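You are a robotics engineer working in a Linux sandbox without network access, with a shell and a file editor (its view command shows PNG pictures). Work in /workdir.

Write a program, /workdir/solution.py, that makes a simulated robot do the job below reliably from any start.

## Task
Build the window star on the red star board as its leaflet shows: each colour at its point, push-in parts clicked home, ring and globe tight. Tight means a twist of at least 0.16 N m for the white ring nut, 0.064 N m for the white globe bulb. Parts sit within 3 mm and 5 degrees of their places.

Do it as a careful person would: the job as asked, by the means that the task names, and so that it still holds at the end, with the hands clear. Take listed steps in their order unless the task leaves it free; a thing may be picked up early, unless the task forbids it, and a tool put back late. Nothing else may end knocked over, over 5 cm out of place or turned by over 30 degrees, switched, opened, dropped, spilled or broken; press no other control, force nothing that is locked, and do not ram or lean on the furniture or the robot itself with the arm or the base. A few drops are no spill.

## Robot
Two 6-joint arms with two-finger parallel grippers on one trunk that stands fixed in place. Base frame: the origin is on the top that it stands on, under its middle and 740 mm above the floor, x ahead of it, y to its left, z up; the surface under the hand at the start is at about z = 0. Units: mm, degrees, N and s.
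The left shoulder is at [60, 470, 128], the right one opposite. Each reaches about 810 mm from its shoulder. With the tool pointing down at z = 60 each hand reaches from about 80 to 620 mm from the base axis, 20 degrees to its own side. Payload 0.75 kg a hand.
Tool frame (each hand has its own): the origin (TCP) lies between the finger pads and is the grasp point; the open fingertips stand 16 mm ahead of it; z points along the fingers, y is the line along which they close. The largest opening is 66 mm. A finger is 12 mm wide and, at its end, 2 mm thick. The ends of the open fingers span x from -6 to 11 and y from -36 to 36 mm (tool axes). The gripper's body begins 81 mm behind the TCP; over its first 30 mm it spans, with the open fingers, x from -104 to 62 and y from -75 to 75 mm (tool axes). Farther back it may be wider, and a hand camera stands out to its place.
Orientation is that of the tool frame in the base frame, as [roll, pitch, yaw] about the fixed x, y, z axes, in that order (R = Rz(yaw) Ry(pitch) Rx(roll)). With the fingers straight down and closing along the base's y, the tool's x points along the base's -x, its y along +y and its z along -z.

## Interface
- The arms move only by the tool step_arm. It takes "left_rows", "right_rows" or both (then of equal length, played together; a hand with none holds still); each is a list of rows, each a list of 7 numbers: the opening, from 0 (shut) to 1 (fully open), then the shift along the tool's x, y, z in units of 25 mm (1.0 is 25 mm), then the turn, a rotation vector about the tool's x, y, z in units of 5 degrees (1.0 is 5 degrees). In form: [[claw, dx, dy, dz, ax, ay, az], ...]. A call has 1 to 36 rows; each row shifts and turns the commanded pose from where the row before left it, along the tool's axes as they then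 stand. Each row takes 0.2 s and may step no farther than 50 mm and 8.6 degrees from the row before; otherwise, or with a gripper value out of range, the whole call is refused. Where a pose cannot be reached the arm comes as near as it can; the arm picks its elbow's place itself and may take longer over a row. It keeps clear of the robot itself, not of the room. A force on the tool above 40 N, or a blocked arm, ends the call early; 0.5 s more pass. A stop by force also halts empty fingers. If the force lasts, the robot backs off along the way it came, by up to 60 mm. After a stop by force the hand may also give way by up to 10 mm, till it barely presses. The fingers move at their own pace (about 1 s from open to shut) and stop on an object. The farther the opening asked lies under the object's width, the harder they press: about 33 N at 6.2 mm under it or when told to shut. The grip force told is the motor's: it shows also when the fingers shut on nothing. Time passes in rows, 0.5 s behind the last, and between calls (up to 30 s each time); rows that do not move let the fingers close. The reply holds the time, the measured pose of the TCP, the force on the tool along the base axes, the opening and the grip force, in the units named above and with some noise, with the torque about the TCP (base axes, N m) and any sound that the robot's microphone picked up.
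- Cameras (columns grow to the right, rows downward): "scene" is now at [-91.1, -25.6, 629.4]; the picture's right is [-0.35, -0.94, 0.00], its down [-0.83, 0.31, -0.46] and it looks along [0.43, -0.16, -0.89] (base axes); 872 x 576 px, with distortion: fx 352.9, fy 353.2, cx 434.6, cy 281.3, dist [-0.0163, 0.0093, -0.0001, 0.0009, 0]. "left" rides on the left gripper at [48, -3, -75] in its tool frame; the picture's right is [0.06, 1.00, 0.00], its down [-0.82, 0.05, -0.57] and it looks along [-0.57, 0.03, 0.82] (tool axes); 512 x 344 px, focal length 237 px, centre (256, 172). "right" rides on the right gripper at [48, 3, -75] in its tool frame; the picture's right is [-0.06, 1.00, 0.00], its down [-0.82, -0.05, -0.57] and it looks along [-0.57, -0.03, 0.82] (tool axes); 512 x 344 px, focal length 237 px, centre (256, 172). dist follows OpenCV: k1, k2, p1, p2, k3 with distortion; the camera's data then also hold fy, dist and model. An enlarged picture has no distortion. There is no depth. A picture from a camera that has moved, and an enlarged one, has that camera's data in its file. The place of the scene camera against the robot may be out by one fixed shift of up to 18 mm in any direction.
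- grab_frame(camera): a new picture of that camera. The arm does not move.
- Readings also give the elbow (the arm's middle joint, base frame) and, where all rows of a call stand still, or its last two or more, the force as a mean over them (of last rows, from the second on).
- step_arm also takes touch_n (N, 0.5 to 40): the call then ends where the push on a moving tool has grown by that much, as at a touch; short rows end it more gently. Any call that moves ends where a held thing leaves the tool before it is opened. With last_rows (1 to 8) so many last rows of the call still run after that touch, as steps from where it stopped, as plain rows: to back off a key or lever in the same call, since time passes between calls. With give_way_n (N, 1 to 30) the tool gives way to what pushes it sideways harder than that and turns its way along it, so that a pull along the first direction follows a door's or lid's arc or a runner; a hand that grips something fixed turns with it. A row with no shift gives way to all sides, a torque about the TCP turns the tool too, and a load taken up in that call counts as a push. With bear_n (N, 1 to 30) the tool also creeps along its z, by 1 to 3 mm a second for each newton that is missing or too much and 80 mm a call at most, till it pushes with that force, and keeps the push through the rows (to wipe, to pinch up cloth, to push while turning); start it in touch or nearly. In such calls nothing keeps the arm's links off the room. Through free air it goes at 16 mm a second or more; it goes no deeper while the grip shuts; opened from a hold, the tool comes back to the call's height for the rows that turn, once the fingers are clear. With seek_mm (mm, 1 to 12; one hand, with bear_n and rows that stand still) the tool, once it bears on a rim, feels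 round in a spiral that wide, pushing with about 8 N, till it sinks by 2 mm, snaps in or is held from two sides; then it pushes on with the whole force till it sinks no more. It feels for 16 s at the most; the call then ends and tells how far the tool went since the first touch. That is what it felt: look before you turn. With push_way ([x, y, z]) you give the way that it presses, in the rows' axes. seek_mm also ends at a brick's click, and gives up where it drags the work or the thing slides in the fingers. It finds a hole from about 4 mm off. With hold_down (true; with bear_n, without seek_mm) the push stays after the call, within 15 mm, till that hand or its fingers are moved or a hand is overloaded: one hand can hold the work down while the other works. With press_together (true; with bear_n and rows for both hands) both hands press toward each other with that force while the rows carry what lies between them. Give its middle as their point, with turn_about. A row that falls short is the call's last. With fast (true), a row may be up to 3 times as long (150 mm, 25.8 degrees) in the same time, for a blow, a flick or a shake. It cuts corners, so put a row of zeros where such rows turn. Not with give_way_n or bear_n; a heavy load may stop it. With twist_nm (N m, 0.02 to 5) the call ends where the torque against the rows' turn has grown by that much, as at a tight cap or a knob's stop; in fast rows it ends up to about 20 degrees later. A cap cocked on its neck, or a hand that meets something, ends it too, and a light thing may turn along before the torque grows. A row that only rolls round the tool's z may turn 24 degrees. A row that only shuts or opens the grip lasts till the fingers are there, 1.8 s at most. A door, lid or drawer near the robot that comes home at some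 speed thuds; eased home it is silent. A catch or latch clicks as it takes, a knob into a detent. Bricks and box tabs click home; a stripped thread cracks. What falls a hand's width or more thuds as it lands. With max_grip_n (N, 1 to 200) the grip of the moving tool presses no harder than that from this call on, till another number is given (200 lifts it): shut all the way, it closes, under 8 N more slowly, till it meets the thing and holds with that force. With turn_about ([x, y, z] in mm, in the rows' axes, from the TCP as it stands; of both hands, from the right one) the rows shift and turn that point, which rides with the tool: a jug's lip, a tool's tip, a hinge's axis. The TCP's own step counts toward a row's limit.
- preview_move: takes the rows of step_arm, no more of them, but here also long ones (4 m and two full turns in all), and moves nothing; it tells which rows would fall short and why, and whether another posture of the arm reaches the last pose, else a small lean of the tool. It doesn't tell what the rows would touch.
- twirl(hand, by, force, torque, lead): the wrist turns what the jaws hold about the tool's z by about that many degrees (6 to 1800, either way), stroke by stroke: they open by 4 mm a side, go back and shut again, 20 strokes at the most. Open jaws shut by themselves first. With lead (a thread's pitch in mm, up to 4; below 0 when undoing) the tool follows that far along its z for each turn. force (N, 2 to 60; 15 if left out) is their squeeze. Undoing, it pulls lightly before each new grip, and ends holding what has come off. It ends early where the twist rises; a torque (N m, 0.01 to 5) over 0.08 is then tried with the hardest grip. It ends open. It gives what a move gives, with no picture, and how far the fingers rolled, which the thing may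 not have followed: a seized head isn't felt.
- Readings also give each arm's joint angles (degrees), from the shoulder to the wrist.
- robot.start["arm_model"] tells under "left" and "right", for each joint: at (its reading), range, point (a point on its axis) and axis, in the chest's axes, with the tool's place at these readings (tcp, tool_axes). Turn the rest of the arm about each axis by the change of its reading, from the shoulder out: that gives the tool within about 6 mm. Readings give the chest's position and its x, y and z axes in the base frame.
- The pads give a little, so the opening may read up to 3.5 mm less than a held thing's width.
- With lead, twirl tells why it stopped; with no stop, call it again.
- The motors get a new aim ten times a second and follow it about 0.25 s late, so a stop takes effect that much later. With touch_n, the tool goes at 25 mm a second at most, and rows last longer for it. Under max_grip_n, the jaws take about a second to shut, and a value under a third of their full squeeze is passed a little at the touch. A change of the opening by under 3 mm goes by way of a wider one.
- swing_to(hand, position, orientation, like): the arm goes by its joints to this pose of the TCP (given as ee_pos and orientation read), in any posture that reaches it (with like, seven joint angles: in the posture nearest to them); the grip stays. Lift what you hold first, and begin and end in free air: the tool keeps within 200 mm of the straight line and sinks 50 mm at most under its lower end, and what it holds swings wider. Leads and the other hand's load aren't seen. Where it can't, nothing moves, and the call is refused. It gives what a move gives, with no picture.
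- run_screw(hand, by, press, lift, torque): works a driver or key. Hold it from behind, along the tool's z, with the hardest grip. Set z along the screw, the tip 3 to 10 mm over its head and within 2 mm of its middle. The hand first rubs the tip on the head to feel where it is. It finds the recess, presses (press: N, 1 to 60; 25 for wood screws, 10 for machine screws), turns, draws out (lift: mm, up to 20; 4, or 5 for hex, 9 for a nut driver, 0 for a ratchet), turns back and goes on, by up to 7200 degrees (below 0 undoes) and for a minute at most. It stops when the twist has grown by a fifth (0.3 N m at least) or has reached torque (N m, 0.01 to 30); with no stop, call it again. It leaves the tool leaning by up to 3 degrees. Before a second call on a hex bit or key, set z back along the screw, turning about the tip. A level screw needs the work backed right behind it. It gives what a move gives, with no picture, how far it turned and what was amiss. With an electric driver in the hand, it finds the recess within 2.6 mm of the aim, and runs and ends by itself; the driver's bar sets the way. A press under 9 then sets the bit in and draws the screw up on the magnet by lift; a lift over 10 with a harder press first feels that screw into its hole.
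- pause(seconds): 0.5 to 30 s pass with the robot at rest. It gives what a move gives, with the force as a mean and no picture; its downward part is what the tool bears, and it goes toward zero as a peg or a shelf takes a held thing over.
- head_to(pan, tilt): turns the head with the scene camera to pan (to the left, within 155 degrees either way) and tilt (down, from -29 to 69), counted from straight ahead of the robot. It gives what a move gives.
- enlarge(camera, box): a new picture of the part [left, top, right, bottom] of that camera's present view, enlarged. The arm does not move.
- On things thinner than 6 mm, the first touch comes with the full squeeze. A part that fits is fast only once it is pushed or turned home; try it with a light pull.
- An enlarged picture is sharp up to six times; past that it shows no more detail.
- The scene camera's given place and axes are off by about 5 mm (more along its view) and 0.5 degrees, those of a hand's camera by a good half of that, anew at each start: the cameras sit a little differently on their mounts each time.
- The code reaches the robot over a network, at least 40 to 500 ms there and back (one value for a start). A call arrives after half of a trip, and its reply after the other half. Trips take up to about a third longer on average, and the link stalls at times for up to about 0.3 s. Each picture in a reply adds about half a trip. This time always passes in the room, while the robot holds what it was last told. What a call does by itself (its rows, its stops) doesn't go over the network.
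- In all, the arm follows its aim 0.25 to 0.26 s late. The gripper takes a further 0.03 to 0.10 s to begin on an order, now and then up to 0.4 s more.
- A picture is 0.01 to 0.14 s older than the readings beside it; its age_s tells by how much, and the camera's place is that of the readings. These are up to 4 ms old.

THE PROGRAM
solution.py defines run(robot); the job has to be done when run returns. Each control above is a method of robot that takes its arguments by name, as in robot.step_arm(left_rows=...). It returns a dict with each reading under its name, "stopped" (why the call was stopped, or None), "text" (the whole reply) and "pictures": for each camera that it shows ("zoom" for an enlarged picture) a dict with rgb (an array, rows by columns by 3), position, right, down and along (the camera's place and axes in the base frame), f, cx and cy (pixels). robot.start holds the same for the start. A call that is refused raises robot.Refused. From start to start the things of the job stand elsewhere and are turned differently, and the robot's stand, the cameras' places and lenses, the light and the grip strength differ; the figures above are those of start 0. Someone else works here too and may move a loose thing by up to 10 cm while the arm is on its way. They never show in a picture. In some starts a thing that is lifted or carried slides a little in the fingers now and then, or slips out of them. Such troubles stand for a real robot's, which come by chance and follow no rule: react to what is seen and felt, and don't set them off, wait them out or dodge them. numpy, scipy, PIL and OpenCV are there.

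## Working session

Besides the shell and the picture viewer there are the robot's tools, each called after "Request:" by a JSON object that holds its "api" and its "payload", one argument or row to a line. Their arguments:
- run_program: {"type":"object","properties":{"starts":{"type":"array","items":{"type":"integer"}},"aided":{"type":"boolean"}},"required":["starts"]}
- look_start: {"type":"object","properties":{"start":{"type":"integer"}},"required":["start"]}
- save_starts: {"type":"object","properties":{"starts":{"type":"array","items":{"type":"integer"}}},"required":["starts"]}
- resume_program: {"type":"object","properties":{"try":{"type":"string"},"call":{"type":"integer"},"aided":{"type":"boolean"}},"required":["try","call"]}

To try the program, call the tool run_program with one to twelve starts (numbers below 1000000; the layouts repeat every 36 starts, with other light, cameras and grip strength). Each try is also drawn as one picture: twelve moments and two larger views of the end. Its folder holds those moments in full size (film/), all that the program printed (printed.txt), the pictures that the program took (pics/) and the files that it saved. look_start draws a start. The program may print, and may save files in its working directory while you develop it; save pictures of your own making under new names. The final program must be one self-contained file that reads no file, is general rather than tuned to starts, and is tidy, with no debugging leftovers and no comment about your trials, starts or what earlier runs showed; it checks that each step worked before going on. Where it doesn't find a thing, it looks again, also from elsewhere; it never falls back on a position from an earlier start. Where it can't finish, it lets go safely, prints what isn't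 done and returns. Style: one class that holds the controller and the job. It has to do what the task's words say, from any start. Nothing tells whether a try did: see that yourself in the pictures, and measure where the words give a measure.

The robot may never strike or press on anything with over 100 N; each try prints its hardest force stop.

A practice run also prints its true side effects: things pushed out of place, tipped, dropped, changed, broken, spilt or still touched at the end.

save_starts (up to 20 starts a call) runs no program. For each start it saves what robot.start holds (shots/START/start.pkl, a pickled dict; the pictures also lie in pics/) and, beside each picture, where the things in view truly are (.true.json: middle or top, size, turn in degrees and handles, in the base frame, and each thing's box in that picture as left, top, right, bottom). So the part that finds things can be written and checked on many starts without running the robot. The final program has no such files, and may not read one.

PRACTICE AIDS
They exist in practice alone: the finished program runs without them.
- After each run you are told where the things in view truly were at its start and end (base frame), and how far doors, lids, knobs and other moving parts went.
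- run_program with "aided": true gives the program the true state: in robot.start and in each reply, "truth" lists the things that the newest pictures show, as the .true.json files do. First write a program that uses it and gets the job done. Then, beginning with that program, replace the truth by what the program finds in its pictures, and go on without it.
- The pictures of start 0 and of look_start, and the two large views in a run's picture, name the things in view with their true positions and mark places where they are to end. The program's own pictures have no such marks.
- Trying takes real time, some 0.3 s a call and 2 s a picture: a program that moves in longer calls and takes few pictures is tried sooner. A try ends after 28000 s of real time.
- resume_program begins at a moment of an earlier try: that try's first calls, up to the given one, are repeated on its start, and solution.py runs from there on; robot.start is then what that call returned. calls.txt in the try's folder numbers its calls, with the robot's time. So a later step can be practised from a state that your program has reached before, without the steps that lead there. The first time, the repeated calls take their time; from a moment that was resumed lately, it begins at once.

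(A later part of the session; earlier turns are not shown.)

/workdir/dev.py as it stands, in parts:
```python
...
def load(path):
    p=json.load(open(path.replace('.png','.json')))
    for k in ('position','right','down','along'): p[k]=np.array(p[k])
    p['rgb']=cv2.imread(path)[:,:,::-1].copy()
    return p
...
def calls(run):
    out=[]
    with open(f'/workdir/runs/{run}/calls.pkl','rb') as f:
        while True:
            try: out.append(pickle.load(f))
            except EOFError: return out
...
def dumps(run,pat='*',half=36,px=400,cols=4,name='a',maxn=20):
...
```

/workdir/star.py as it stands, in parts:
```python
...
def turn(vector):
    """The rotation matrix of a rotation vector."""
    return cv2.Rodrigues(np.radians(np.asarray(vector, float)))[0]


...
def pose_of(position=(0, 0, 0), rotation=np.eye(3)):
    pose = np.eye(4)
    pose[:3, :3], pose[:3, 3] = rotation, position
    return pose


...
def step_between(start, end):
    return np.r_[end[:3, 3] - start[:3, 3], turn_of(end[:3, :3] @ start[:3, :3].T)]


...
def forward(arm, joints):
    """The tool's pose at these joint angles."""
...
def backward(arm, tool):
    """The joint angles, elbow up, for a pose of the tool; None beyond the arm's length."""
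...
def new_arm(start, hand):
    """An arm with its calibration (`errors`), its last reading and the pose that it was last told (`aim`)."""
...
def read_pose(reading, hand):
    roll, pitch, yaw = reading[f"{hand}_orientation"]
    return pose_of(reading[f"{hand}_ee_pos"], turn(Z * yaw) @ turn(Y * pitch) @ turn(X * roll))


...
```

```bash
cd /workdir; grep -v 'lower\|fingers \[\|sight\|STATE\|before' runs/014_start2/log.txt | awk '/push/{n++; a[n%3]=$0; next} {if(n>0){ if(n>2)print a[(n-2)%3]; if(n>1)print a[(n-1)%3]; print a[n%3]; n=0}; print}' | cut -c1-420
```

```text
[6 3s] board [367.39 -84.93  12.26] [-0.1  -0.1   0.56] 0.86
[18 23s] PICK holder [ 260.68 -473.99   36.  ] 0.13 15 0 45
[20 24s] look [-0.03 -1.06  2.05 -0.08 -0.23 -0.  ] 0.71 0.78
[29 35s] grip 26.3 32.4
[33 41s] held [-0.28 -0.1   1.23  0.   -1.11 -0.  ] 0.71 0.69
[50 58s]   push 25.0 [3.04 3.74 5.33] [ 5.5  5.3 13.8] 26.3
[51 58s]   push 27.5 [3.94 4.42 4.65] [ 5.5  5.2 15.3] 26.3
[52 59s]   push 30.0 [4.27 4.84 3.37] [ 4.6  4.8 16.5] 26.3
[53 59s] held [ 2.78 -0.09 -1.28  0.34  9.84 -0.12] 0.72 0.69
[58 63s] after [ 0.43  1.38  6.99 -2.12  0.5   0.  ] 0.33 0.38
[58 63s] truth [([375.0, -82.0, 50.0], 8)]
[60 66s] PICK sleeve [ 279.35 -337.8    31.  ] 0.33 15 30 30
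[62 68s] look [ 0.38 -0.61  1.21 -0.07  0.06 -0.  ] 0.8 0.87
[70 79s] grip 14.4 29.7
[74 83s] held [-0.43 -0.26 -0.98  0.01  0.19 -0.  ] 0.67 0.66
[84 93s]   push 10.0 [ 0.6  -0.17  5.48] [0.6 0.3 0.6] 14.4
[85 94s]   push 12.5 [ 0.56 -0.31  3.38] [-0.4  0.7  1.7] 14.4
[86 95s]   push 15.0 [ 0.82 -0.1   1.68] [0.2 0.3 2.5] 14.4
[87 96s]   > step_arm {'heard': 'snap'} 
[90 98s]   push 25.0 [0.38 0.16 0.59] [-4.4 -3.1 13.4] 14.4
[91 99s]   push 27.5 [0.46 0.26 0.6 ] [-4.  -3.6 14.6] 14.4
[92 100s]   push 30.0 [0.52 0.28 0.61] [-7.9 -5.7 17.9] 14.4
[93 100s] held [ 0.16 -0.07 -0.19  0.62  1.32 -0.18] 0.66 0.59
[98 104s] after [ 0.1   0.    0.45 -0.19  0.18  0.  ] 0.75 0.81
[98 104s] truth [([445.0, -84.0, 43.0], 0)]
[100 107s] PICK sleeve [ 317.66 -266.43   31.  ] 0.36 15 45 60
[102 110s] look [0.58 0.95 0.03 0.   0.   0.  ] 0.0 0.0
[110 120s] grip 0.0 25.6
[114 126s] held [ 1.39  1.08 -0.02  0.44  1.29 -0.12] 0.07 0.02
[133 144s]   push 27.5 [ 0.38 -0.05 -7.76] [ -7.1 -11.6  13.2] 0.0
[134 145s]   push 30.0 [ 0.45 -0.06 -7.75] [ -8.  -11.5  14.7] 0.0
[135 146s]   push 32.5 [ 0.49 -0.01 -7.74] [ -9.5 -16.3  16.4] 0.0
[136 146s] held [-0.49  0.5   0.09 -1.15 -1.86  0.3 ] 0.06 0.01
[141 150s] after [-2.34  2.78  4.58  1.25 -0.03  0.01] 0.06 0.02
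[141 150s] truth [([445.0, -84.0, 43.0], 0)]
[150 170s] PICK star [370.17 194.22  11.  ] 1.7 30 84 300
[152 176s] look [ 0.99 -3.32  0.25  0.13 -0.02  0.75] 0.89 0.89
[160 186s] grip 41.0 31.6
[163 194s] held [-0.26  0.86 -0.29  0.13  0.16 -0.04] 0.67 0.67
[169 200s]   push 4 [-0.23 -0.95 38.61] [  6.9 -13.1   4.1] 41.0
[170 200s]   push 8 [ 0.33 -2.13 38.83] [  5.6 -12.9   7.8] 41.0
[171 200s] held [-0.02 -0.05  0.05 -0.05  0.05 -0.01] 0.64 0.64
[176 205s] after [ 0.75  0.77 -0.    3.05 -1.49  1.27] 0.21 0.21
[176 205s] truth [([368.0, -90.0, 71.0], 21)]
[179 213s] PICK nut [ 364.32 -333.97   17.  ] 0.21 0 30 45
[181 215s] look [ 0.29  0.05 -0.42  0.13 -0.06  0.  ] 0.37 0.37
[189 225s] grip 42.5 31.3
[192 230s] held [-0.06 -0.01 -0.84 -0.39 -0.54  0.  ] 0.33 0.34
[199 237s]   push 5.0 [-0.06  0.14  2.  ] [ -8.6 -10.3   2.2] 42.5
[200 237s]   push 7.5 [0.26 0.45 1.6 ] [-6.9 -7.4  4.1] 42.5
[201 238s]   push 10.0 [0.4  1.73 0.63] [-4.8 -4.5  7.4] 42.5
[202 238s] held [-0.06  0.11  0.38  1.52 -1.99  0.05] 0.32 0.28
[205 240s] TRUTH [{'centre': [373.0, -84.0, 77.0], 'yaw': 0.0, 'tilt': 1, 'foot_top_z': [71.0, 83.0]}]
[206 293s]   > twirl {'stopped': 'the grip shut on nothing', 'heard': 'snap', 'fingers rolled': 255.0, 'strokes': 4} 
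[206 293s] [-1.42  4.15 93.93] [ 51.73  31.01  70.88  -1.62  78.31 101.06] 0.0 [-0.1  1.6  0.9] [-0.07, 0.05, -0.03]
[207 293s] TRUTH [{'centre': [377.0, -80.0, 67.0], 'yaw': 106.0, 'tilt': 8, 'foot_top_z': [57.0, 78.0]}]
[210 296s] after [-0.01 -2.9  -6.04 -1.04 -1.08  0.  ] 0.16 0.14
[210 296s] truth [([375.0, -81.0, 67.0], 6)]
[212 299s] PICK cup [ 264.94 -398.95   18.  ] 1.18 15 15 0
[214 301s] look [ 0.45 -0.32  0.66  0.1  -0.38 -0.  ] 0.35 0.39
[224 313s] grip 36.8 31.6
[227 317s] held [-0.34  0.94 -0.19  0.68 -2.26 -0.18] 0.39 0.35
[238 328s]   push 20 [ 0.94 -0.81  7.62] [9.2 7.5 4.4] 36.8
[239 329s]   push 24 [ 1.24 -0.68  4.11] [8.3 8.1 4. ] 36.8
[240 330s]   push 28 [ 1.63 -0.79  1.89] [7.8 8.4 8. ] 36.8
[241 330s] held [ 0.49 -0.02 -0.26  0.35  1.42 -0.08] 0.36 0.35
[246 334s] after [ 1.52 -0.27  0.76 -2.49 -1.75  0.01] 0.37 0.32
[246 334s] truth [([446.0, -85.0, 49.0], 3)]
[248 336s] PICK cup [ 426.44 -243.36   18.  ] 1.58 15 90 75
[250 340s] look [-0.39  0.53  0.1   0.21 -0.13  0.  ] 0.38 0.43
[258 350s] grip 36.8 31.0
[261 354s] held [-1.19  0.55 -1.46  0.6  -3.62 -0.14] 0.36 0.32
[281 375s]   push 24 [-0.09 -0.89  0.01] [-4.1 -4.4  1.5] 36.8
[282 376s]   push 28 [ 0.97  0.46 -2.39] [-4.4 -5.5  0.9] 36.8
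[283 377s]   push 32 [ 0.99  0.52 -5.37] [-1.  -1.7  7.1] 36.8
[284 377s] held [-0.01 -0.    0.    0.05  0.56 -0.01] 0.36 0.33
[289 381s] after [ 0.74  1.09 -7.37 -3.52  0.34 -0.  ] 0.36 0.33
[289 381s] truth [([445.0, -85.0, 50.0], 8), ([396.0, -16.0, 41.0], 8)]
[291 384s] PICK yellow [ 447.99 -300.16   38.  ] 0.16 15 30 45
[293 386s] look [-1.78 -1.01  2.78  0.12  0.13  0.  ] 0.59 0.63
[303 399s] grip 17.0 30.5
[306 403s] held [ 0.33  0.19  0.39 -0.39  0.02  0.1 ] 0.5 0.52
[329 426s]   push 27.5 [2.14 1.34 2.17] [-0.6 -0.9 12.2] 17.2
[330 426s]   push 30.0 [2.39 1.59 2.18] [-1.7 -2.1 13.5] 17.2
[331 427s]   push 32.5 [2.55 1.83 2.21] [-2.2 -1.9 16.5] 17.2
[332 427s] held [ 0.84 -0.19 -1.39  0.91  5.53 -0.29] 0.31 0.32
[337 431s] after [-1.24 -2.34  4.21  0.21  0.64 -0.  ] 0.5 0.55
[337 431s] truth [([445.0, -86.0, 79.0], 0)]
[339 434s] PICK red [ 222.05 -204.35   27.  ] 0.71 15 60 60
[341 437s] look [-0.89 -0.96  1.79 -0.33  0.22  0.  ] 0.51 0.57
[351 449s] grip 17.6 32.0
[354 454s] held [ 1.16  0.91  0.2   0.   -0.25 -0.  ] 0.54 0.56
[371 473s]   push 7.5 [0.6  0.88 7.77] [6.9 9.2 4.4] 17.6
[372 473s]   push 10.0 [0.77 1.03 5.76] [7.5 8.9 5.2] 17.6
[373 474s]   push 12.5 [0.78 0.82 3.76] [7.2 9.3 5.5] 17.6
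[374 475s]   > step_arm {'heard': 'snap'} 
[376 477s]   push 20.0 [0.6  0.81 1.16] [ 7.6  8.6 13.9] 17.6
[377 478s]   push 22.5 [0.68 0.93 1.17] [ 6.4  8.3 15.2] 17.6
[378 478s]   push 25.0 [0.66 1.06 1.18] [ 4.6  5.7 17.6] 17.6
[379 478s] held [ 0.21 -0.03 -0.32  0.06  0.71 -0.02] 0.53 0.56
[384 483s] after [ 0.52 -1.06  1.58 -0.86  0.46  0.  ] 0.54 0.6
[384 483s] truth [([396.0, -16.0, 78.0], 0)]
[386 488s] PICK globe [ 293.68 -576.67   30.  ] 5.87 0 60 45
[388 493s] look [-0.07 -1.22  1.74  0.    0.    0.  ] 0.83 0.83
[398 506s] grip 38.1 30.7
[401 513s] held [ 0.26  0.21 -0.32  0.25  0.36  0.  ] 0.73 0.73
[408 520s]   push 2.5 [-0.11  0.91  7.74] [4.2 5.  5.7] 38.1
[409 520s] held [ 0.03  0.   -0.   -0.09  0.22  0.  ] 0.62 0.62
[412 521s] TRUTH [{'centre': [372.0, -84.0, 106.0], 'yaw': -173.0, 'tilt': 0, 'foot_top_z': [75.0, 136.0]}]
[413 592s]   > twirl {'stopped': 'the twist at the wrist rose to the torque asked for', 'fingers rolled': 190.0, 'strokes': 4} 
[413 592s] [  0.83  -2.14 122.46] [ 50.86  29.71  67.56  -1.08  83.61 159.48] 65.9 [1.3 1.8 2. ] [-0.01, 0.1, 0.06]
[414 592s] TRUTH [{'centre': [374.0, -83.0, 95.0], 'yaw': -5.0, 'tilt': 2, 'foot_top_z': [64.0, 126.0]}]
[417 595s] after [ 1.98  1.59 -3.21 -0.37  0.33  0.  ] 0.76 0.76
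[417 595s] truth [([374.0, -83.0, 95.0], 2)]
```

```bash
cd /workdir && grep -v 'lower\|fingers \[\|sight\|STATE\|before\|after\|look\|grip' runs/014_start3/log.txt | awk '/push/{n++; a[n%2]=$0; next} {if(n>0){ if(n>1)print a[(n-1)%2]; print a[n%2]; n=0}; print}' | cut -c1-300; python - <<'E'
from dev import *
for r in ('014_start2','014_start3'):
  for n,k,rep,_ in calls(r):
    if n=='twirl': print([l for l in rep['text'].split('\n') if not l.startswith(('left','chest','head','right_elb','right_joint','right_ori'))])
E
ls -l --time-style=full-iso runs/014_start3/state*.pkl | awk '{print substr($7,1,8),$9}' | sort
```

```text
[6 3s] board [370.01 -76.92   4.79] [ 0.35 -0.07  0.48] 0.86
[18 22s] PICK holder [ 334.84 -357.22   36.  ] 0.14 15 30 60
[33 41s] held [-1.85 -0.62 -1.08  0.18 -0.13 -0.05] 0.67 0.64
[58 66s]   push 30.0 [3.06 5.76 3.78] [-2.7 -2.1 16. ] 26.9
[59 67s]   push 32.5 [3.16 5.86 3.68] [-4.1 -4.9 17.5] 26.9
[60 67s] held [ 2.89  0.13 -3.14  0.36  3.68 -0.1 ] 0.33 0.27
[65 71s] truth [([375.0, -82.0, 51.0], 9)]
[67 74s] PICK sleeve [ 392.56 -323.74   31.  ] 0.34 15 30 30
[81 91s] held [-0.92  0.41 -1.28 -0.46  0.1   0.12] 0.69 0.7
[92 102s]   push 10.0 [-0.25  0.11  2.4 ] [-5.1 -5.8  2.5] 14.7
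[93 103s]   push 12.5 [0.38 0.53 2.21] [-4.8 -5.2  5.3] 14.7
[94 104s]   > step_arm {'heard': 'snap'} 
[96 105s]   push 20.0 [0.97 0.5  1.44] [-5.9 -6.8 14.2] 14.7
[97 106s]   push 22.5 [1.03 0.51 1.44] [-7.  -7.2 16.3] 14.7
[98 106s] held [ 0.13 -0.05 -0.12  0.3   1.18 -0.09] 0.64 0.59
[103 110s] truth [([445.0, -84.0, 43.0], 0)]
[105 113s] PICK sleeve [ 326.2  -281.29   31.  ] 0.42 15 45 60
[120 133s] held [-0.88  0.31 -0.67  0.1   0.   -0.03] 0.7 0.73
[131 144s]   push 12.5 [ 0.85 -0.19  4.17] [-6.6 -8.9  1. ] 14.5
[132 145s]   push 15.0 [1.33 0.34 2.68] [-5.5 -8.9  0.7] 14.5
[133 146s]   > step_arm {'heard': 'snap'} 
[137 149s]   push 27.5 [1.12 0.6  0.84] [-6.3 -7.6 15.2] 14.5
[138 150s]   push 30.0 [1.22 0.77 0.75] [-8.2 -9.7 17.6] 14.5
[139 150s] held [ 0.18  0.02 -0.21 -0.1   1.36  0.03] 0.62 0.59
[144 154s] truth [([445.0, -84.0, 43.0], 0), ([395.0, -16.0, 43.0], 0)]
[153 175s] PICK star [388.06 218.34  11.  ] 1.77 30 84 300
[168 200s] held [ 0.5  -0.47  1.37  0.16 -0.38 -0.57] 0.59 0.59
[175 207s]   push 4 [ 0.6  -1.34 37.93] [  7.7 -12.5   5.5] 40.9
[176 208s]   push 8 [ 1.74 -2.63 37.78] [  9.  -15.1   7.8] 40.9
[177 208s] held [ 0.73  0.12 -1.02  0.1   3.96 -0.3 ] 0.6 0.6
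[182 212s] truth [([367.0, -90.0, 71.0], 22)]
[185 220s] PICK nut [ 108.29 -292.1     6.  ] 0.33 0 75 60
[198 238s] held [-0.59 -0.11 -1.53  0.03 -1.59  0.  ] 0.35 0.33
[206 247s]   push 5.0 [0.39 0.05 4.53] [-0.6 -1.1  4.9] 43.9
[207 248s]   push 7.5 [0.12 0.57 3.14] [-0.7 -0.3  6.5] 43.9
[208 248s] held [ 0.02  0.11  0.04 -0.56 -4.23 -0.04] 0.32 0.27
[211 249s] TRUTH [{'centre': [371.0, -85.0, 80.0], 'yaw': 87.0, 'tilt': 3, 'foot_top_z': [72.0, 88.0]}]
[212 315s]   > twirl {'heard': 'snap', 'fingers rolled': 283.0, 'strokes': 5} 
[212 315s] [ 3.93 -4.12 78.5 ] [ 51.56  34.    69.13  -3.89  80.36 175.41] 65.9 [0.9 1.1 0.8] [0.03, 0.07, -0.01]
[213 315s] TRUTH [{'centre': [375.0, -86.0, 66.0], 'yaw': 164.0, 'tilt': 3, 'foot_top_z': [58.0, 73.0]}]
[214 376s]   > twirl {'fingers rolled': 112.0, 'strokes': 3} 
[214 376s] [ 0.55 -9.13 74.45] [ 50.99  33.37  71.04  -2.62  79.68 154.23] 65.7 [4.1 6.1 0.8] [-0.05, 0.09, 0.08]
[215 376s] TRUTH [{'centre': [374.0, -85.0, 65.0], 'yaw': 52.0, 'tilt': 2, 'foot_top_z': [58.0, 71.0]}]
[216 440s]   > twirl {'fingers rolled': 63.0, 'strokes': 3} 
[216 440s] [ 4.94 -9.6  72.37] [ 50.22  33.16  71.82  -1.71  77.99 175.28] 65.9 [-0.3 -1.9  1.2] [0.03, 0.03, 0.03]
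[217 440s] TRUTH [{'centre': [374.0, -87.0, 65.0], 'yaw': -2.0, 'tilt': 3, 'foot_top_z': [57.0, 72.0]}]
[218 518s]   > twirl {'stopped': 'the twist at the wrist rose to the torque asked for', 'fingers rolled': 68.0, 'strokes': 4} 
[218 518s] [ 2.09 -0.23 59.97] [ 51.04  35.39  70.39  -1.39  77.73 108.74] 65.9 [1.7 2.7 1.4] [-0.1, 0.09, -0.09]
[219 518s] TRUTH [{'centre': [374.0, -85.0, 64.0], 'yaw': -60.0, 'tilt': 1, 'foot_top_z': [58.0, 70.0]}]
[222 521s] truth [([374.0, -85.0, 64.0], 1)]
[224 525s] PICK cup [ 299.38 -422.51   18.  ] 1.7 15 75 0
[237 544s] held [-0.27 -0.38 -1.15  1.19 -1.62 -0.29] 0.35 0.41
[246 554s]   push 4 [ 0.68  1.23 24.95] [5.2 7.5 3.3] 35.3
[247 554s]   push 8 [ 1.57  2.12 22.37] [8.7 9.4 8.7] 35.3
[248 554s] held [-0.07 -0.1  -0.15  0.78 -0.6  -0.19] 0.36 0.38
[253 558s] truth [([444.0, -83.0, 64.0], 23)]
[255 561s] PICK cup [ 208.48 -315.27    7.  ] 1.45 15 45 75
[268 580s] held [-1.84 -0.13 -0.02  0.71 -1.64 -0.18] 0.29 0.31
[283 595s]   push 28 [1.57 0.76 1.46] [-0.8 -2.3  5.5] 36.8
[284 596s]   push 32 [1.71 1.19 1.29] [ 0.3 -1.1  9.3] 36.8
[285 596s] held [ 0.37 -0.26 -0.2  -0.82  0.26  0.2 ] 0.3 0.28
[290 600s] truth [([396.0, -17.0, 48.0], 0), ([444.0, -83.0, 63.0], 22)]
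[292 603s] PICK yellow [ 267.91 -366.77   38.  ] 0.24 15 30 45
[305 620s] held [ 0.71 -0.05 -1.98  0.64  5.02 -0.2 ] 0.27 0.28
[350 665s]   push 62.5 [ 12.34  10.75 -19.03] [ 2.6  1.6 16. ] 16.8
[351 666s]   push 65.0 [ 12.69  10.99 -19.31] [ 2.6  1.7 19.3] 16.8
[352 666s] held [ 3.52 -0.19 -1.62 -3.91  4.15  1.62] 0.17 0.1
[357 671s] truth [([456.0, -19.0, 20.0], 86)]
[359 675s] PICK red [ 496.05 -502.88   38.  ] 0.74 15 0 60
[373 696s] held [ 0.89  0.36 -0.88 -0.12 -0.42  0.03] 0.49 0.52
[383 706s]   push 7.5 [ 0.71 -0.34  5.56] [ -8.  -13.3  -3. ] 17.2
[384 706s]   push 10.0 [0.96 0.01 5.57] [-3.4 -7.5  1.2] 17.2
[385 707s]   > step_arm {'heard': 'snap'} 
[390 712s]   push 25.0 [0.61 0.08 2.18] [-6.3 -8.9 15.3] 17.0
[391 713s]   push 27.5 [0.87 0.43 2.08] [ -7.1 -10.6  16.6] 17.0
[392 713s] held [ 0.21  0.17 -0.05 -0.55  3.02  0.15] 0.32 0.33
[397 717s] truth [([396.0, -16.0, 78.0], 0)]
[399 721s] PICK globe [ 508.3  -412.78   41.  ] 0.89 0 60 60
[414 741s] held [-0.29 -0.57 -2.1  -0.28  0.51  0.  ] 0.76 0.76
[425 752s]   push 10.0 [ 0.15 -0.54 -4.1 ] [-5.8 -7.2  3.9] 37.6
[426 752s]   push 12.5 [ 0.2  -0.37 -4.09] [-6.9 -7.7  6.9] 37.6
[427 752s] held [ 0.13 -0.12  0.15  0.4   1.7  -0.01] 0.6 0.6
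[430 754s] TRUTH [{'centre': [373.0, -85.0, 94.0], 'yaw': 75.0, 'tilt': 0, 'foot_top_z': [64.0, 124.0]}]
[431 791s]   > twirl {'stopped': 'the twist at the wrist rose to the torque asked for', 'fingers rolled': 14.0, 'strokes': 2} 
[431 791s] [  2.84  -1.43 107.84] [52.08 31.44 67.77 -4.48 82.16 54.64] 65.5 [1.  0.4 0.9] [-0.1, 0.03, -0.07]
[432 791s] TRUTH [{'centre': [373.0, -86.0, 94.0], 'yaw': 60.0, 'tilt': 1, 'foot_top_z': [63.0, 124.0]}]
[435 794s] truth [([373.0, -86.0, 94.0], 1)]
['clock: 292.6', 'right_ee_pos: [373.1, -82.1, 93.0]', 'right_wrist_force: [-0.1, 1.6, 0.9]', 'right_mean force: [0.33, 0.92, 1.33]', 'right_moment: [-0.07, 0.05, -0.03]', 'right_gripper_width: 0.0', 'right_finger_force: 25.8', 'heard: snap', 'fingers rolled: 255.0', 'strokes: 4', 'stopped: the grip shut on nothing']
['clock: 591.9', 'right_ee_pos: [375.3, -88.5, 121.5]', 'right_wrist_force: [1.3, 1.8, 2.0]', 'right_mean force: [2.06, 2.11, 2.29]', 'right_moment: [-0.01, 0.1, 0.06]', 'right_gripper_width: 65.9', 'right_finger_force: 0.1', 'fingers rolled: 190.0', 'strokes: 4', 'stopped: the twist at the wrist rose to the torque asked for']
['clock: 314.7', 'right_ee_pos: [379.6, -88.8, 76.4]', 'right_wrist_force: [0.9, 1.1, 0.8]', 'right_mean force: [0.69, 1.22, 1.07]', 'right_moment: [0.03, 0.07, -0.01]', 'right_gripper_width: 65.9', 'right_finger_force: 0.0', 'heard: snap', 'fingers rolled: 283.0', 'strokes: 5']
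['clock: 375.6', 'right_ee_pos: [376.1, -94.0, 72.1]', 'right_wrist_force: [4.1, 6.1, 0.8]', 'right_mean force: [4.38, 5.78, 1.05]', 'right_moment: [-0.05, 0.09, 0.08]', 'right_gripper_width: 65.7', 'right_finger_force: 0.1', 'fingers rolled: 112.0', 'strokes: 3']
['clock: 439.6', 'right_ee_pos: [380.2, -94.5, 69.7]', 'right_wrist_force: [-0.3, -1.9, 1.2]', 'right_mean force: [-1.23, -0.88, 1.55]', 'right_moment: [0.03, 0.03, 0.03]', 'right_gripper_width: 65.9', 'right_finger_force: 0.0', 'fingers rolled: 63.0', 'strokes: 3']
['clock: 518.4', 'right_ee_pos: [377.3, -85.1, 57.2]', 'right_wrist_force: [1.7, 2.7, 1.4]', 'right_mean force: [1.78, 2.43, 1.3]', 'right_moment: [-0.1, 0.09, -0.09]', 'right_gripper_width: 65.9', 'right_finger_force: 0.1', 'fingers rolled: 68.0', 'strokes: 4', 'stopped: the twist at the wrist rose to the torque asked for']
['clock: 791.1', 'right_ee_pos: [378.7, -86.0, 105.8]', 'right_wrist_force: [1.0, 0.4, 0.9]', 'right_mean force: [0.51, 0.96, 0.75]', 'right_moment: [-0.1, 0.03, -0.07]', 'right_gripper_width: 65.5', 'right_finger_force: 0.1', 'fingers rolled: 14.0', 'strokes: 2', 'stopped: the twist at the wrist rose to the torque asked for']
23:25:49 runs/014_start3/state65.pkl
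23:27:00 runs/014_start3/state103.pkl
23:28:14 runs/014_start3/state144.pkl
23:29:36 runs/014_start3/state182.pkl
23:30:37 runs/014_start3/state211.pkl
23:36:54 runs/014_start3/state222.pkl
23:37:34 runs/014_start3/state253.pkl
23:38:31 runs/014_start3/state290.pkl
23:40:41 runs/014_start3/state357.pkl
23:41:55 runs/014_start3/state397.pkl
23:42:46 runs/014_start3/state430.pkl
23:43:29 runs/014_start3/state435.pkl
23:43:32 runs/014_start3/state436.pkl
```

View /workdir/runs/014_start3/film.png

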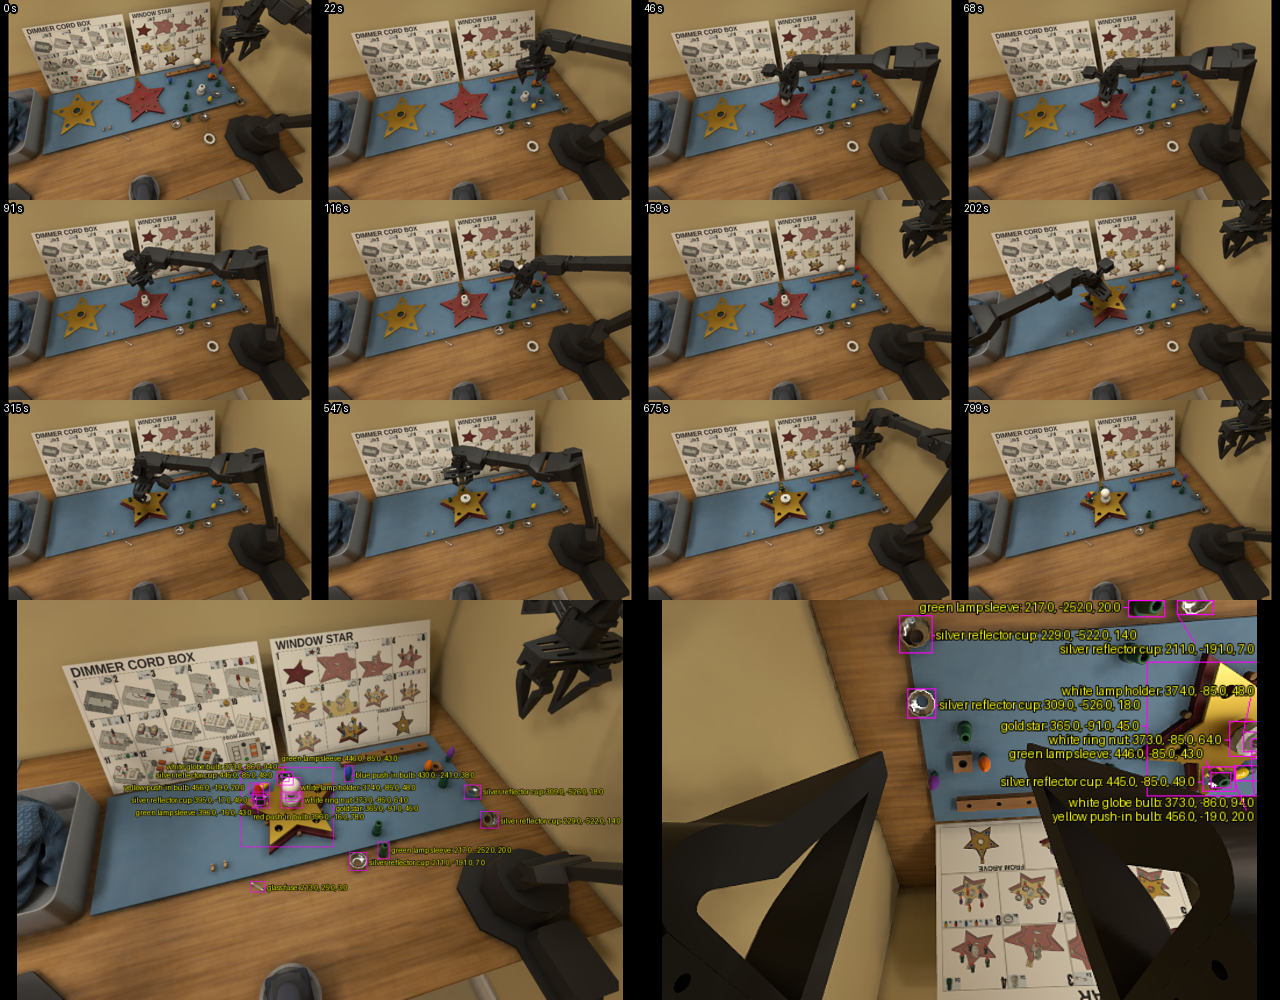

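```bash
cd /workdir && cat > exp/stiff2.py <<'E'
import sys; sys.path[:0]=['/workdir']
from dev import *
import star as S
arm=S.new_arm(pickle.load(open('shots/3/start.pkl','rb')),'right'); print({k:arm[k] for k in('upper','fore','hand','crook')},arm['range'].T)
def jac(q):
    T=S.forward(arm,q); J=np.array([S.step_between(T,S.forward(arm,q+.01*e))*100 for e in np.eye(6)]).T
    J[:3]*=180/np.pi/1000; return J
def seq(run):
    out=[]
    for i,(n,k,r,st) in enumerate(calls(run)):
        if 'clock' not in r: continue
        T=S.read_pose(r,'right'); q=S.backward(arm,T); tau=jac(q).T@np.r_[r['right_wrist_force'],r['right_moment']]
        dc=None
        if n=='step_arm' and 'right_rows' in k and out:
            q0=out[-1]['q']+out[-1]['off']; A=S.forward(arm,q0)
            for row in k['right_rows']: A=A@S.pose_of(np.array(row[1:4])*25,S.turn(np.array(row[4:])*5))
            dc=S.backward(arm,A)-q0
        out.append(dict(i=i+1,q=q,tau=tau,dc=dc,off=st['right'][1]+st['right'][2]*S.FRICTION,t=r['clock'],F=np.array(r['right_wrist_force']),n=len(k.get('right_rows',[]))))
    return out
if __name__=='__main__':
  A=[];B=[]
  for run in ('014_start2','014_start3'):
    s=seq(run)
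    for a,b in zip(s,s[1:]):
        if b['dc'] is not None and abs(b['dc']).max()<2:
            A.append(b['dc']-(b['q']-a['q'])); B.append(b['tau']-a['tau'])
            if run=='014_start3' and (34<b['i']<60 or 238<b['i']<248): print(b['i'],b['n'],b['dc'][:5],(b['q']-a['q'])[:5],b['tau'][:5],b['F'][2])
  A=np.array(A);B=np.array(B)
  for j in range(6): k=(A[:,j]@B[:,j])/(A[:,j]@A[:,j]); print(j,k,np.std(B[:,j]-k*A[:,j]),np.std(A[:,j]))
E
python exp/stiff2.py
```

```text
{'upper': np.float64(305.8913042242293), 'fore': np.float64(300.002683321333), 'hand': np.float64(199.73384790765937), 'crook': 11.227329150914871} [[-175. -104.    2. -175. -105. -175.]
 [ 175.   70.  178.  175.  126.  175.]]
35 6 [ 0.48  1.98  1.84  0.22 -1.97] [ 0.02  0.51  1.8   0.26 -2.18] [ 0.34 -1.54 -1.27  0.07 -0.26] 3.2
36 2 [ 0.19 -0.23  0.69 -0.02 -0.67] [ 0.28 -0.08  0.51  0.   -0.43] [-0.17 -1.53 -1.47 -0.11 -0.42] 3.1
37 2 [-0.39  0.36  0.32  0.07 -0.47] [-0.    0.15  0.58  0.05 -0.73] [ 0.28 -1.53 -1.48  0.11 -0.42] 3.1
38 2 [-0.24  0.1  -0.53  0.05  0.02] [-0.25  0.44 -0.21  0.13  0.58] [0.45 0.39 2.43 0.15 1.51] -0.2
39 2 [ 0.18  0.31 -1.18 -0.04  0.52] [-0.01 -0.07 -0.48 -0.2  -0.19] [0.13 0.71 2.62 0.1  1.53] -0.9
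40 2 [ 0.39 -0.59  1.45 -0.03 -0.64] [ 0.11  0.01  0.46 -0.01 -0.57] [-0.23 -0.74 -1.43 -0.09 -0.69] 1.3
43 2 [-0.05  0.21  0.36  0.02 -0.56] [ 0.    0.19  0.46 -0.01 -0.66] [ 0.35 -0.97 -0.91  0.08 -0.2 ] 2.1
44 2 [-0.02  0.12  0.05  0.01 -0.17] [ 0.   -0.01  0.07 -0.   -0.06] [-0.07 -0.77 -0.59 -0.05 -0.07] 1.7
45 2 [-0.02  0.21  0.12  0.01 -0.33] [ 0.    0.3   0.1  -0.03 -0.3 ] [ 0.02 -1.2  -1.17 -0.01 -0.31] 2.5
47 1 [-0.    0.17  0.24  0.02 -0.41] [-0.    0.04  0.47  0.01 -0.62] [-0.09 -1.02 -0.76 -0.06 -0.1 ] 2.2
48 1 [ 0.    0.17  0.24  0.02 -0.41] [0.02 0.36 0.05 0.09 0.09] [ 0.08 -1.12  0.13 -0.02  0.51] 2.6
49 1 [-0.04  0.17  0.24  0.02 -0.41] [-0.01  0.04  0.02  0.   -0.06] [-0.13 -1.68 -0.72 -0.12  0.21] 3.8
50 1 [-0.02  0.17  0.24  0.02 -0.41] [-0.06  0.17 -0.06  0.13 -0.1 ] [ 0.01 -2.   -0.82 -0.05  0.37] 4.8
51 1 [ 0.08  0.17  0.24  0.02 -0.41] [ 0.02  0.06  0.2   0.05 -0.55] [-0.01 -2.77 -1.67 -0.09  0.01] 6.1
52 1 [ 0.02  0.18  0.23  0.02 -0.4 ] [-0.04  0.02  0.26  0.15 -0.65] [ 0.3  -3.68 -2.17  0.07 -0.  ] 8.0
53 1 [ 0.    0.18  0.22  0.02 -0.4 ] [-0.06  0.01  0.12  0.2  -0.4 ] [ 0.19 -4.26 -2.46  0.09 -0.03] 9.1
54 1 [ 0.    0.18  0.22  0.02 -0.4 ] [ 0.01  0.01  0.27  0.05 -0.66] [-0.01 -5.44 -3.95  0.02 -0.68] 11.1
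55 1 [ 0.    0.19  0.21  0.02 -0.4 ] [ 0.02 -0.03  0.27  0.06 -0.53] [ 0.05 -6.24 -4.58  0.05 -0.86] 12.6
56 1 [ 0.    0.19  0.2   0.02 -0.4 ] [ 0.03  0.04  0.06 -0.04 -0.41] [-0.41 -6.88 -4.5  -0.08 -0.57] 14.1
57 1 [ 0.    0.2   0.2   0.02 -0.4 ] [-0.    0.11 -0.    0.04 -0.31] [-0.08 -6.78 -4.29  0.01 -0.45] 14.0
58 1 [ 0.    0.2   0.2   0.02 -0.39] [ 0.03 -0.05  0.19 -0.09 -0.35] [ 0.41 -9.01 -5.37  0.15 -0.47] 18.5
59 1 [ 0.    0.2   0.19  0.02 -0.39] [-0.    0.03 -0.03  0.   -0.  ] [ 0.02 -9.56 -4.89  0.04  0.07] 20.0
240 2 [ 0.12  1.02  0.29 -0.05 -0.4 ] [ 0.03  0.03  0.77  0.03 -0.57] [ 0.35 -0.75 -2.1  -0.21 -1.39] 1.1
241 2 [ 0.05  0.86 -1.37  0.01  0.27] [ 0.09  0.23 -0.96  0.01  0.61] [-0.81  1.34  3.44  0.01  2.33] -1.8
242 2 [-0.1   0.06  1.48 -0.04 -0.77] [ 0.03  0.05  0.87 -0.01 -1.16] [-0.2  -1.23 -0.61 -0.12  0.01] 2.2
243 2 [-0.24 -1.1   0.36  0.   -0.23] [-0.02  0.05  0.53 -0.06 -0.23] [ 0.63 -0.11 -2.62 -0.07 -2.13] -0.5
244 2 [-0.14  1.1  -1.35  0.04  0.43] [-0.    0.03 -0.74  0.03  0.57] [-0.42  1.16  2.79  0.3   1.83] -1.6
246 1 [ 0.    0.18  1.23 -0.04 -0.64] [-0.01  0.17 -0.05 -0.03 -0.26] [ 0.51 -0.9  -0.45  0.13  0.03] 1.7
247 1 [ 0.01  0.18  0.46 -0.04 -0.63] [-0.01  0.27  0.05 -0.03 -0.48] [-0.08 -3.9  -3.01 -0.4  -0.71] 7.1
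0 -0.5520210093388802 0.3627689545209275 0.12845752554835801
1 -1.0781513646406642 1.4023699577264288 0.4497656173517883
2 -3.7943067120956266 1.1463213973613506 0.36051996085359445
3 -0.15426055954443946 0.14161988521380312 0.13816471849694414
4 -0.08616129540095654 1.0416695969695848 0.26545080595493287
5 -0.04389199483840628 0.05037299299454748 0.19881618916389168
```

```bash
cd /workdir && python - <<'E'
from dev import *
dumps('014_start3','030*_held_yellow 037*_held_red 023*_held_cup 019*_held_nut 041*_held_globe 003*_held_holder',half=34,px=400,cols=3)
import sys; sys.path.insert(0,'exp')
from stiff2 import *
A=[];B=[]
for run in ('014_start2','014_start3'):
    s=seq(run)
    for a,b in zip(s,s[1:]):
        if b['dc'] is not None and abs(b['dc']).max()<3:
            A.append(b['dc']-(b['q']-a['q'])); d=b['tau']-a['tau']; d[1:3]-=d[4]; B.append(d)
A=np.array(A);B=np.array(B)
for j in range(3): k=(A[:,j]@B[:,j])/(A[:,j]@A[:,j]); print(j,k,(B[:,j]@B[:,j])/(A[:,j]@B[:,j]),np.std(B[:,j]-k*A[:,j]),np.std(A[:,j]))
E
```

```text
{'upper': np.float64(305.8913042242293), 'fore': np.float64(300.002683321333), 'hand': np.float64(199.73384790765937), 'crook': 11.227329150914871} [[-175. -104.    2. -175. -105. -175.]
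 [ 175.   70.  178.  175.  126.  175.]]
0 -0.668737109569101 -11.084933329587404 0.3660852278833361 0.13870718515949387
1 -2.175578207085452 -3.4951279828173627 0.9652992258242955 0.5698262767152492
2 -1.868658905263642 -3.680756910417085 0.7211808088788303 0.39187074609312333
```

View /workdir/tmp/a.png

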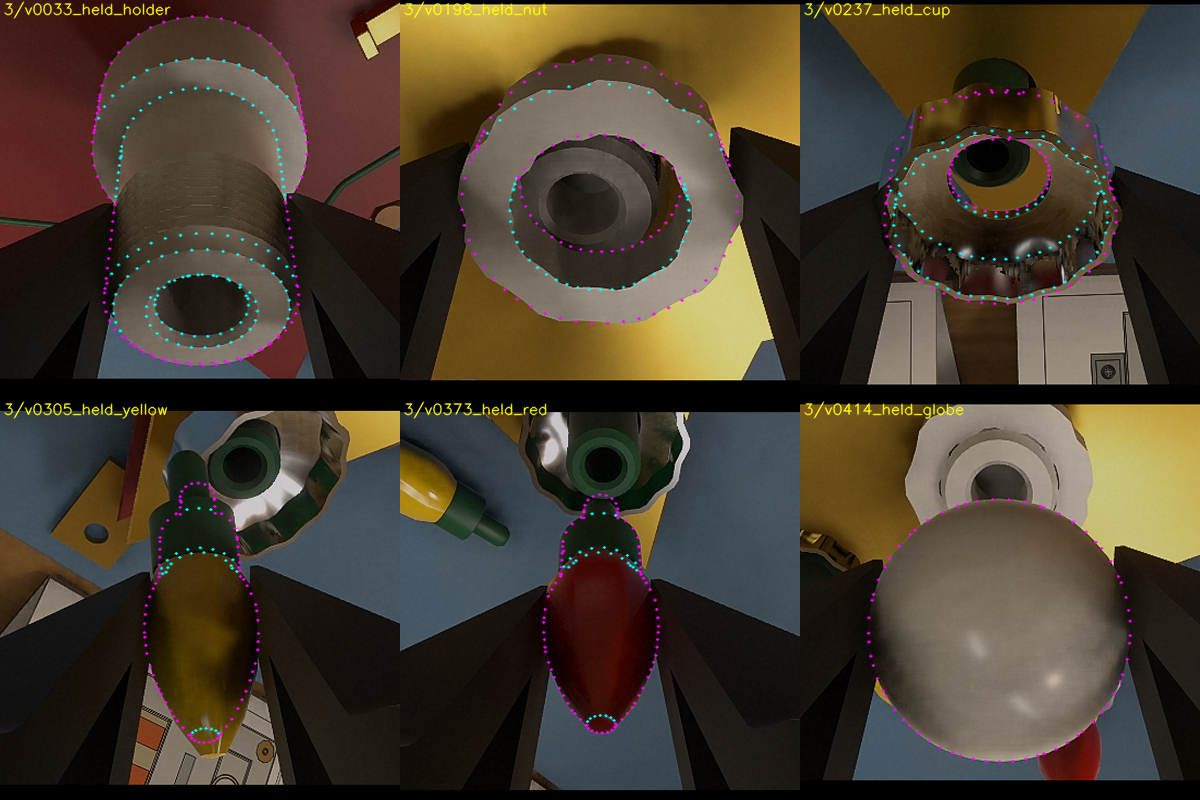

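```bash
cd /workdir && python - <<'E'
from dev import *
c=calls('014_start3')
for i in (40,45,50,55,58): 
    r=c[i][2]; print(c[i][0],[t['centre'] for t in r.get('truth',[]) if 'holder' in t['name']], [k for k in r if 'mean' in k])
E
```

```text
step_arm [[373.0, -83.0, 79.0]] []
enlarge [[373.0, -85.0, 63.0]] []
step_arm [[373.0, -84.0, 54.0]] []
step_arm [[374.0, -82.0, 51.0]] []
step_arm [[375.0, -81.0, 51.0]] []
```

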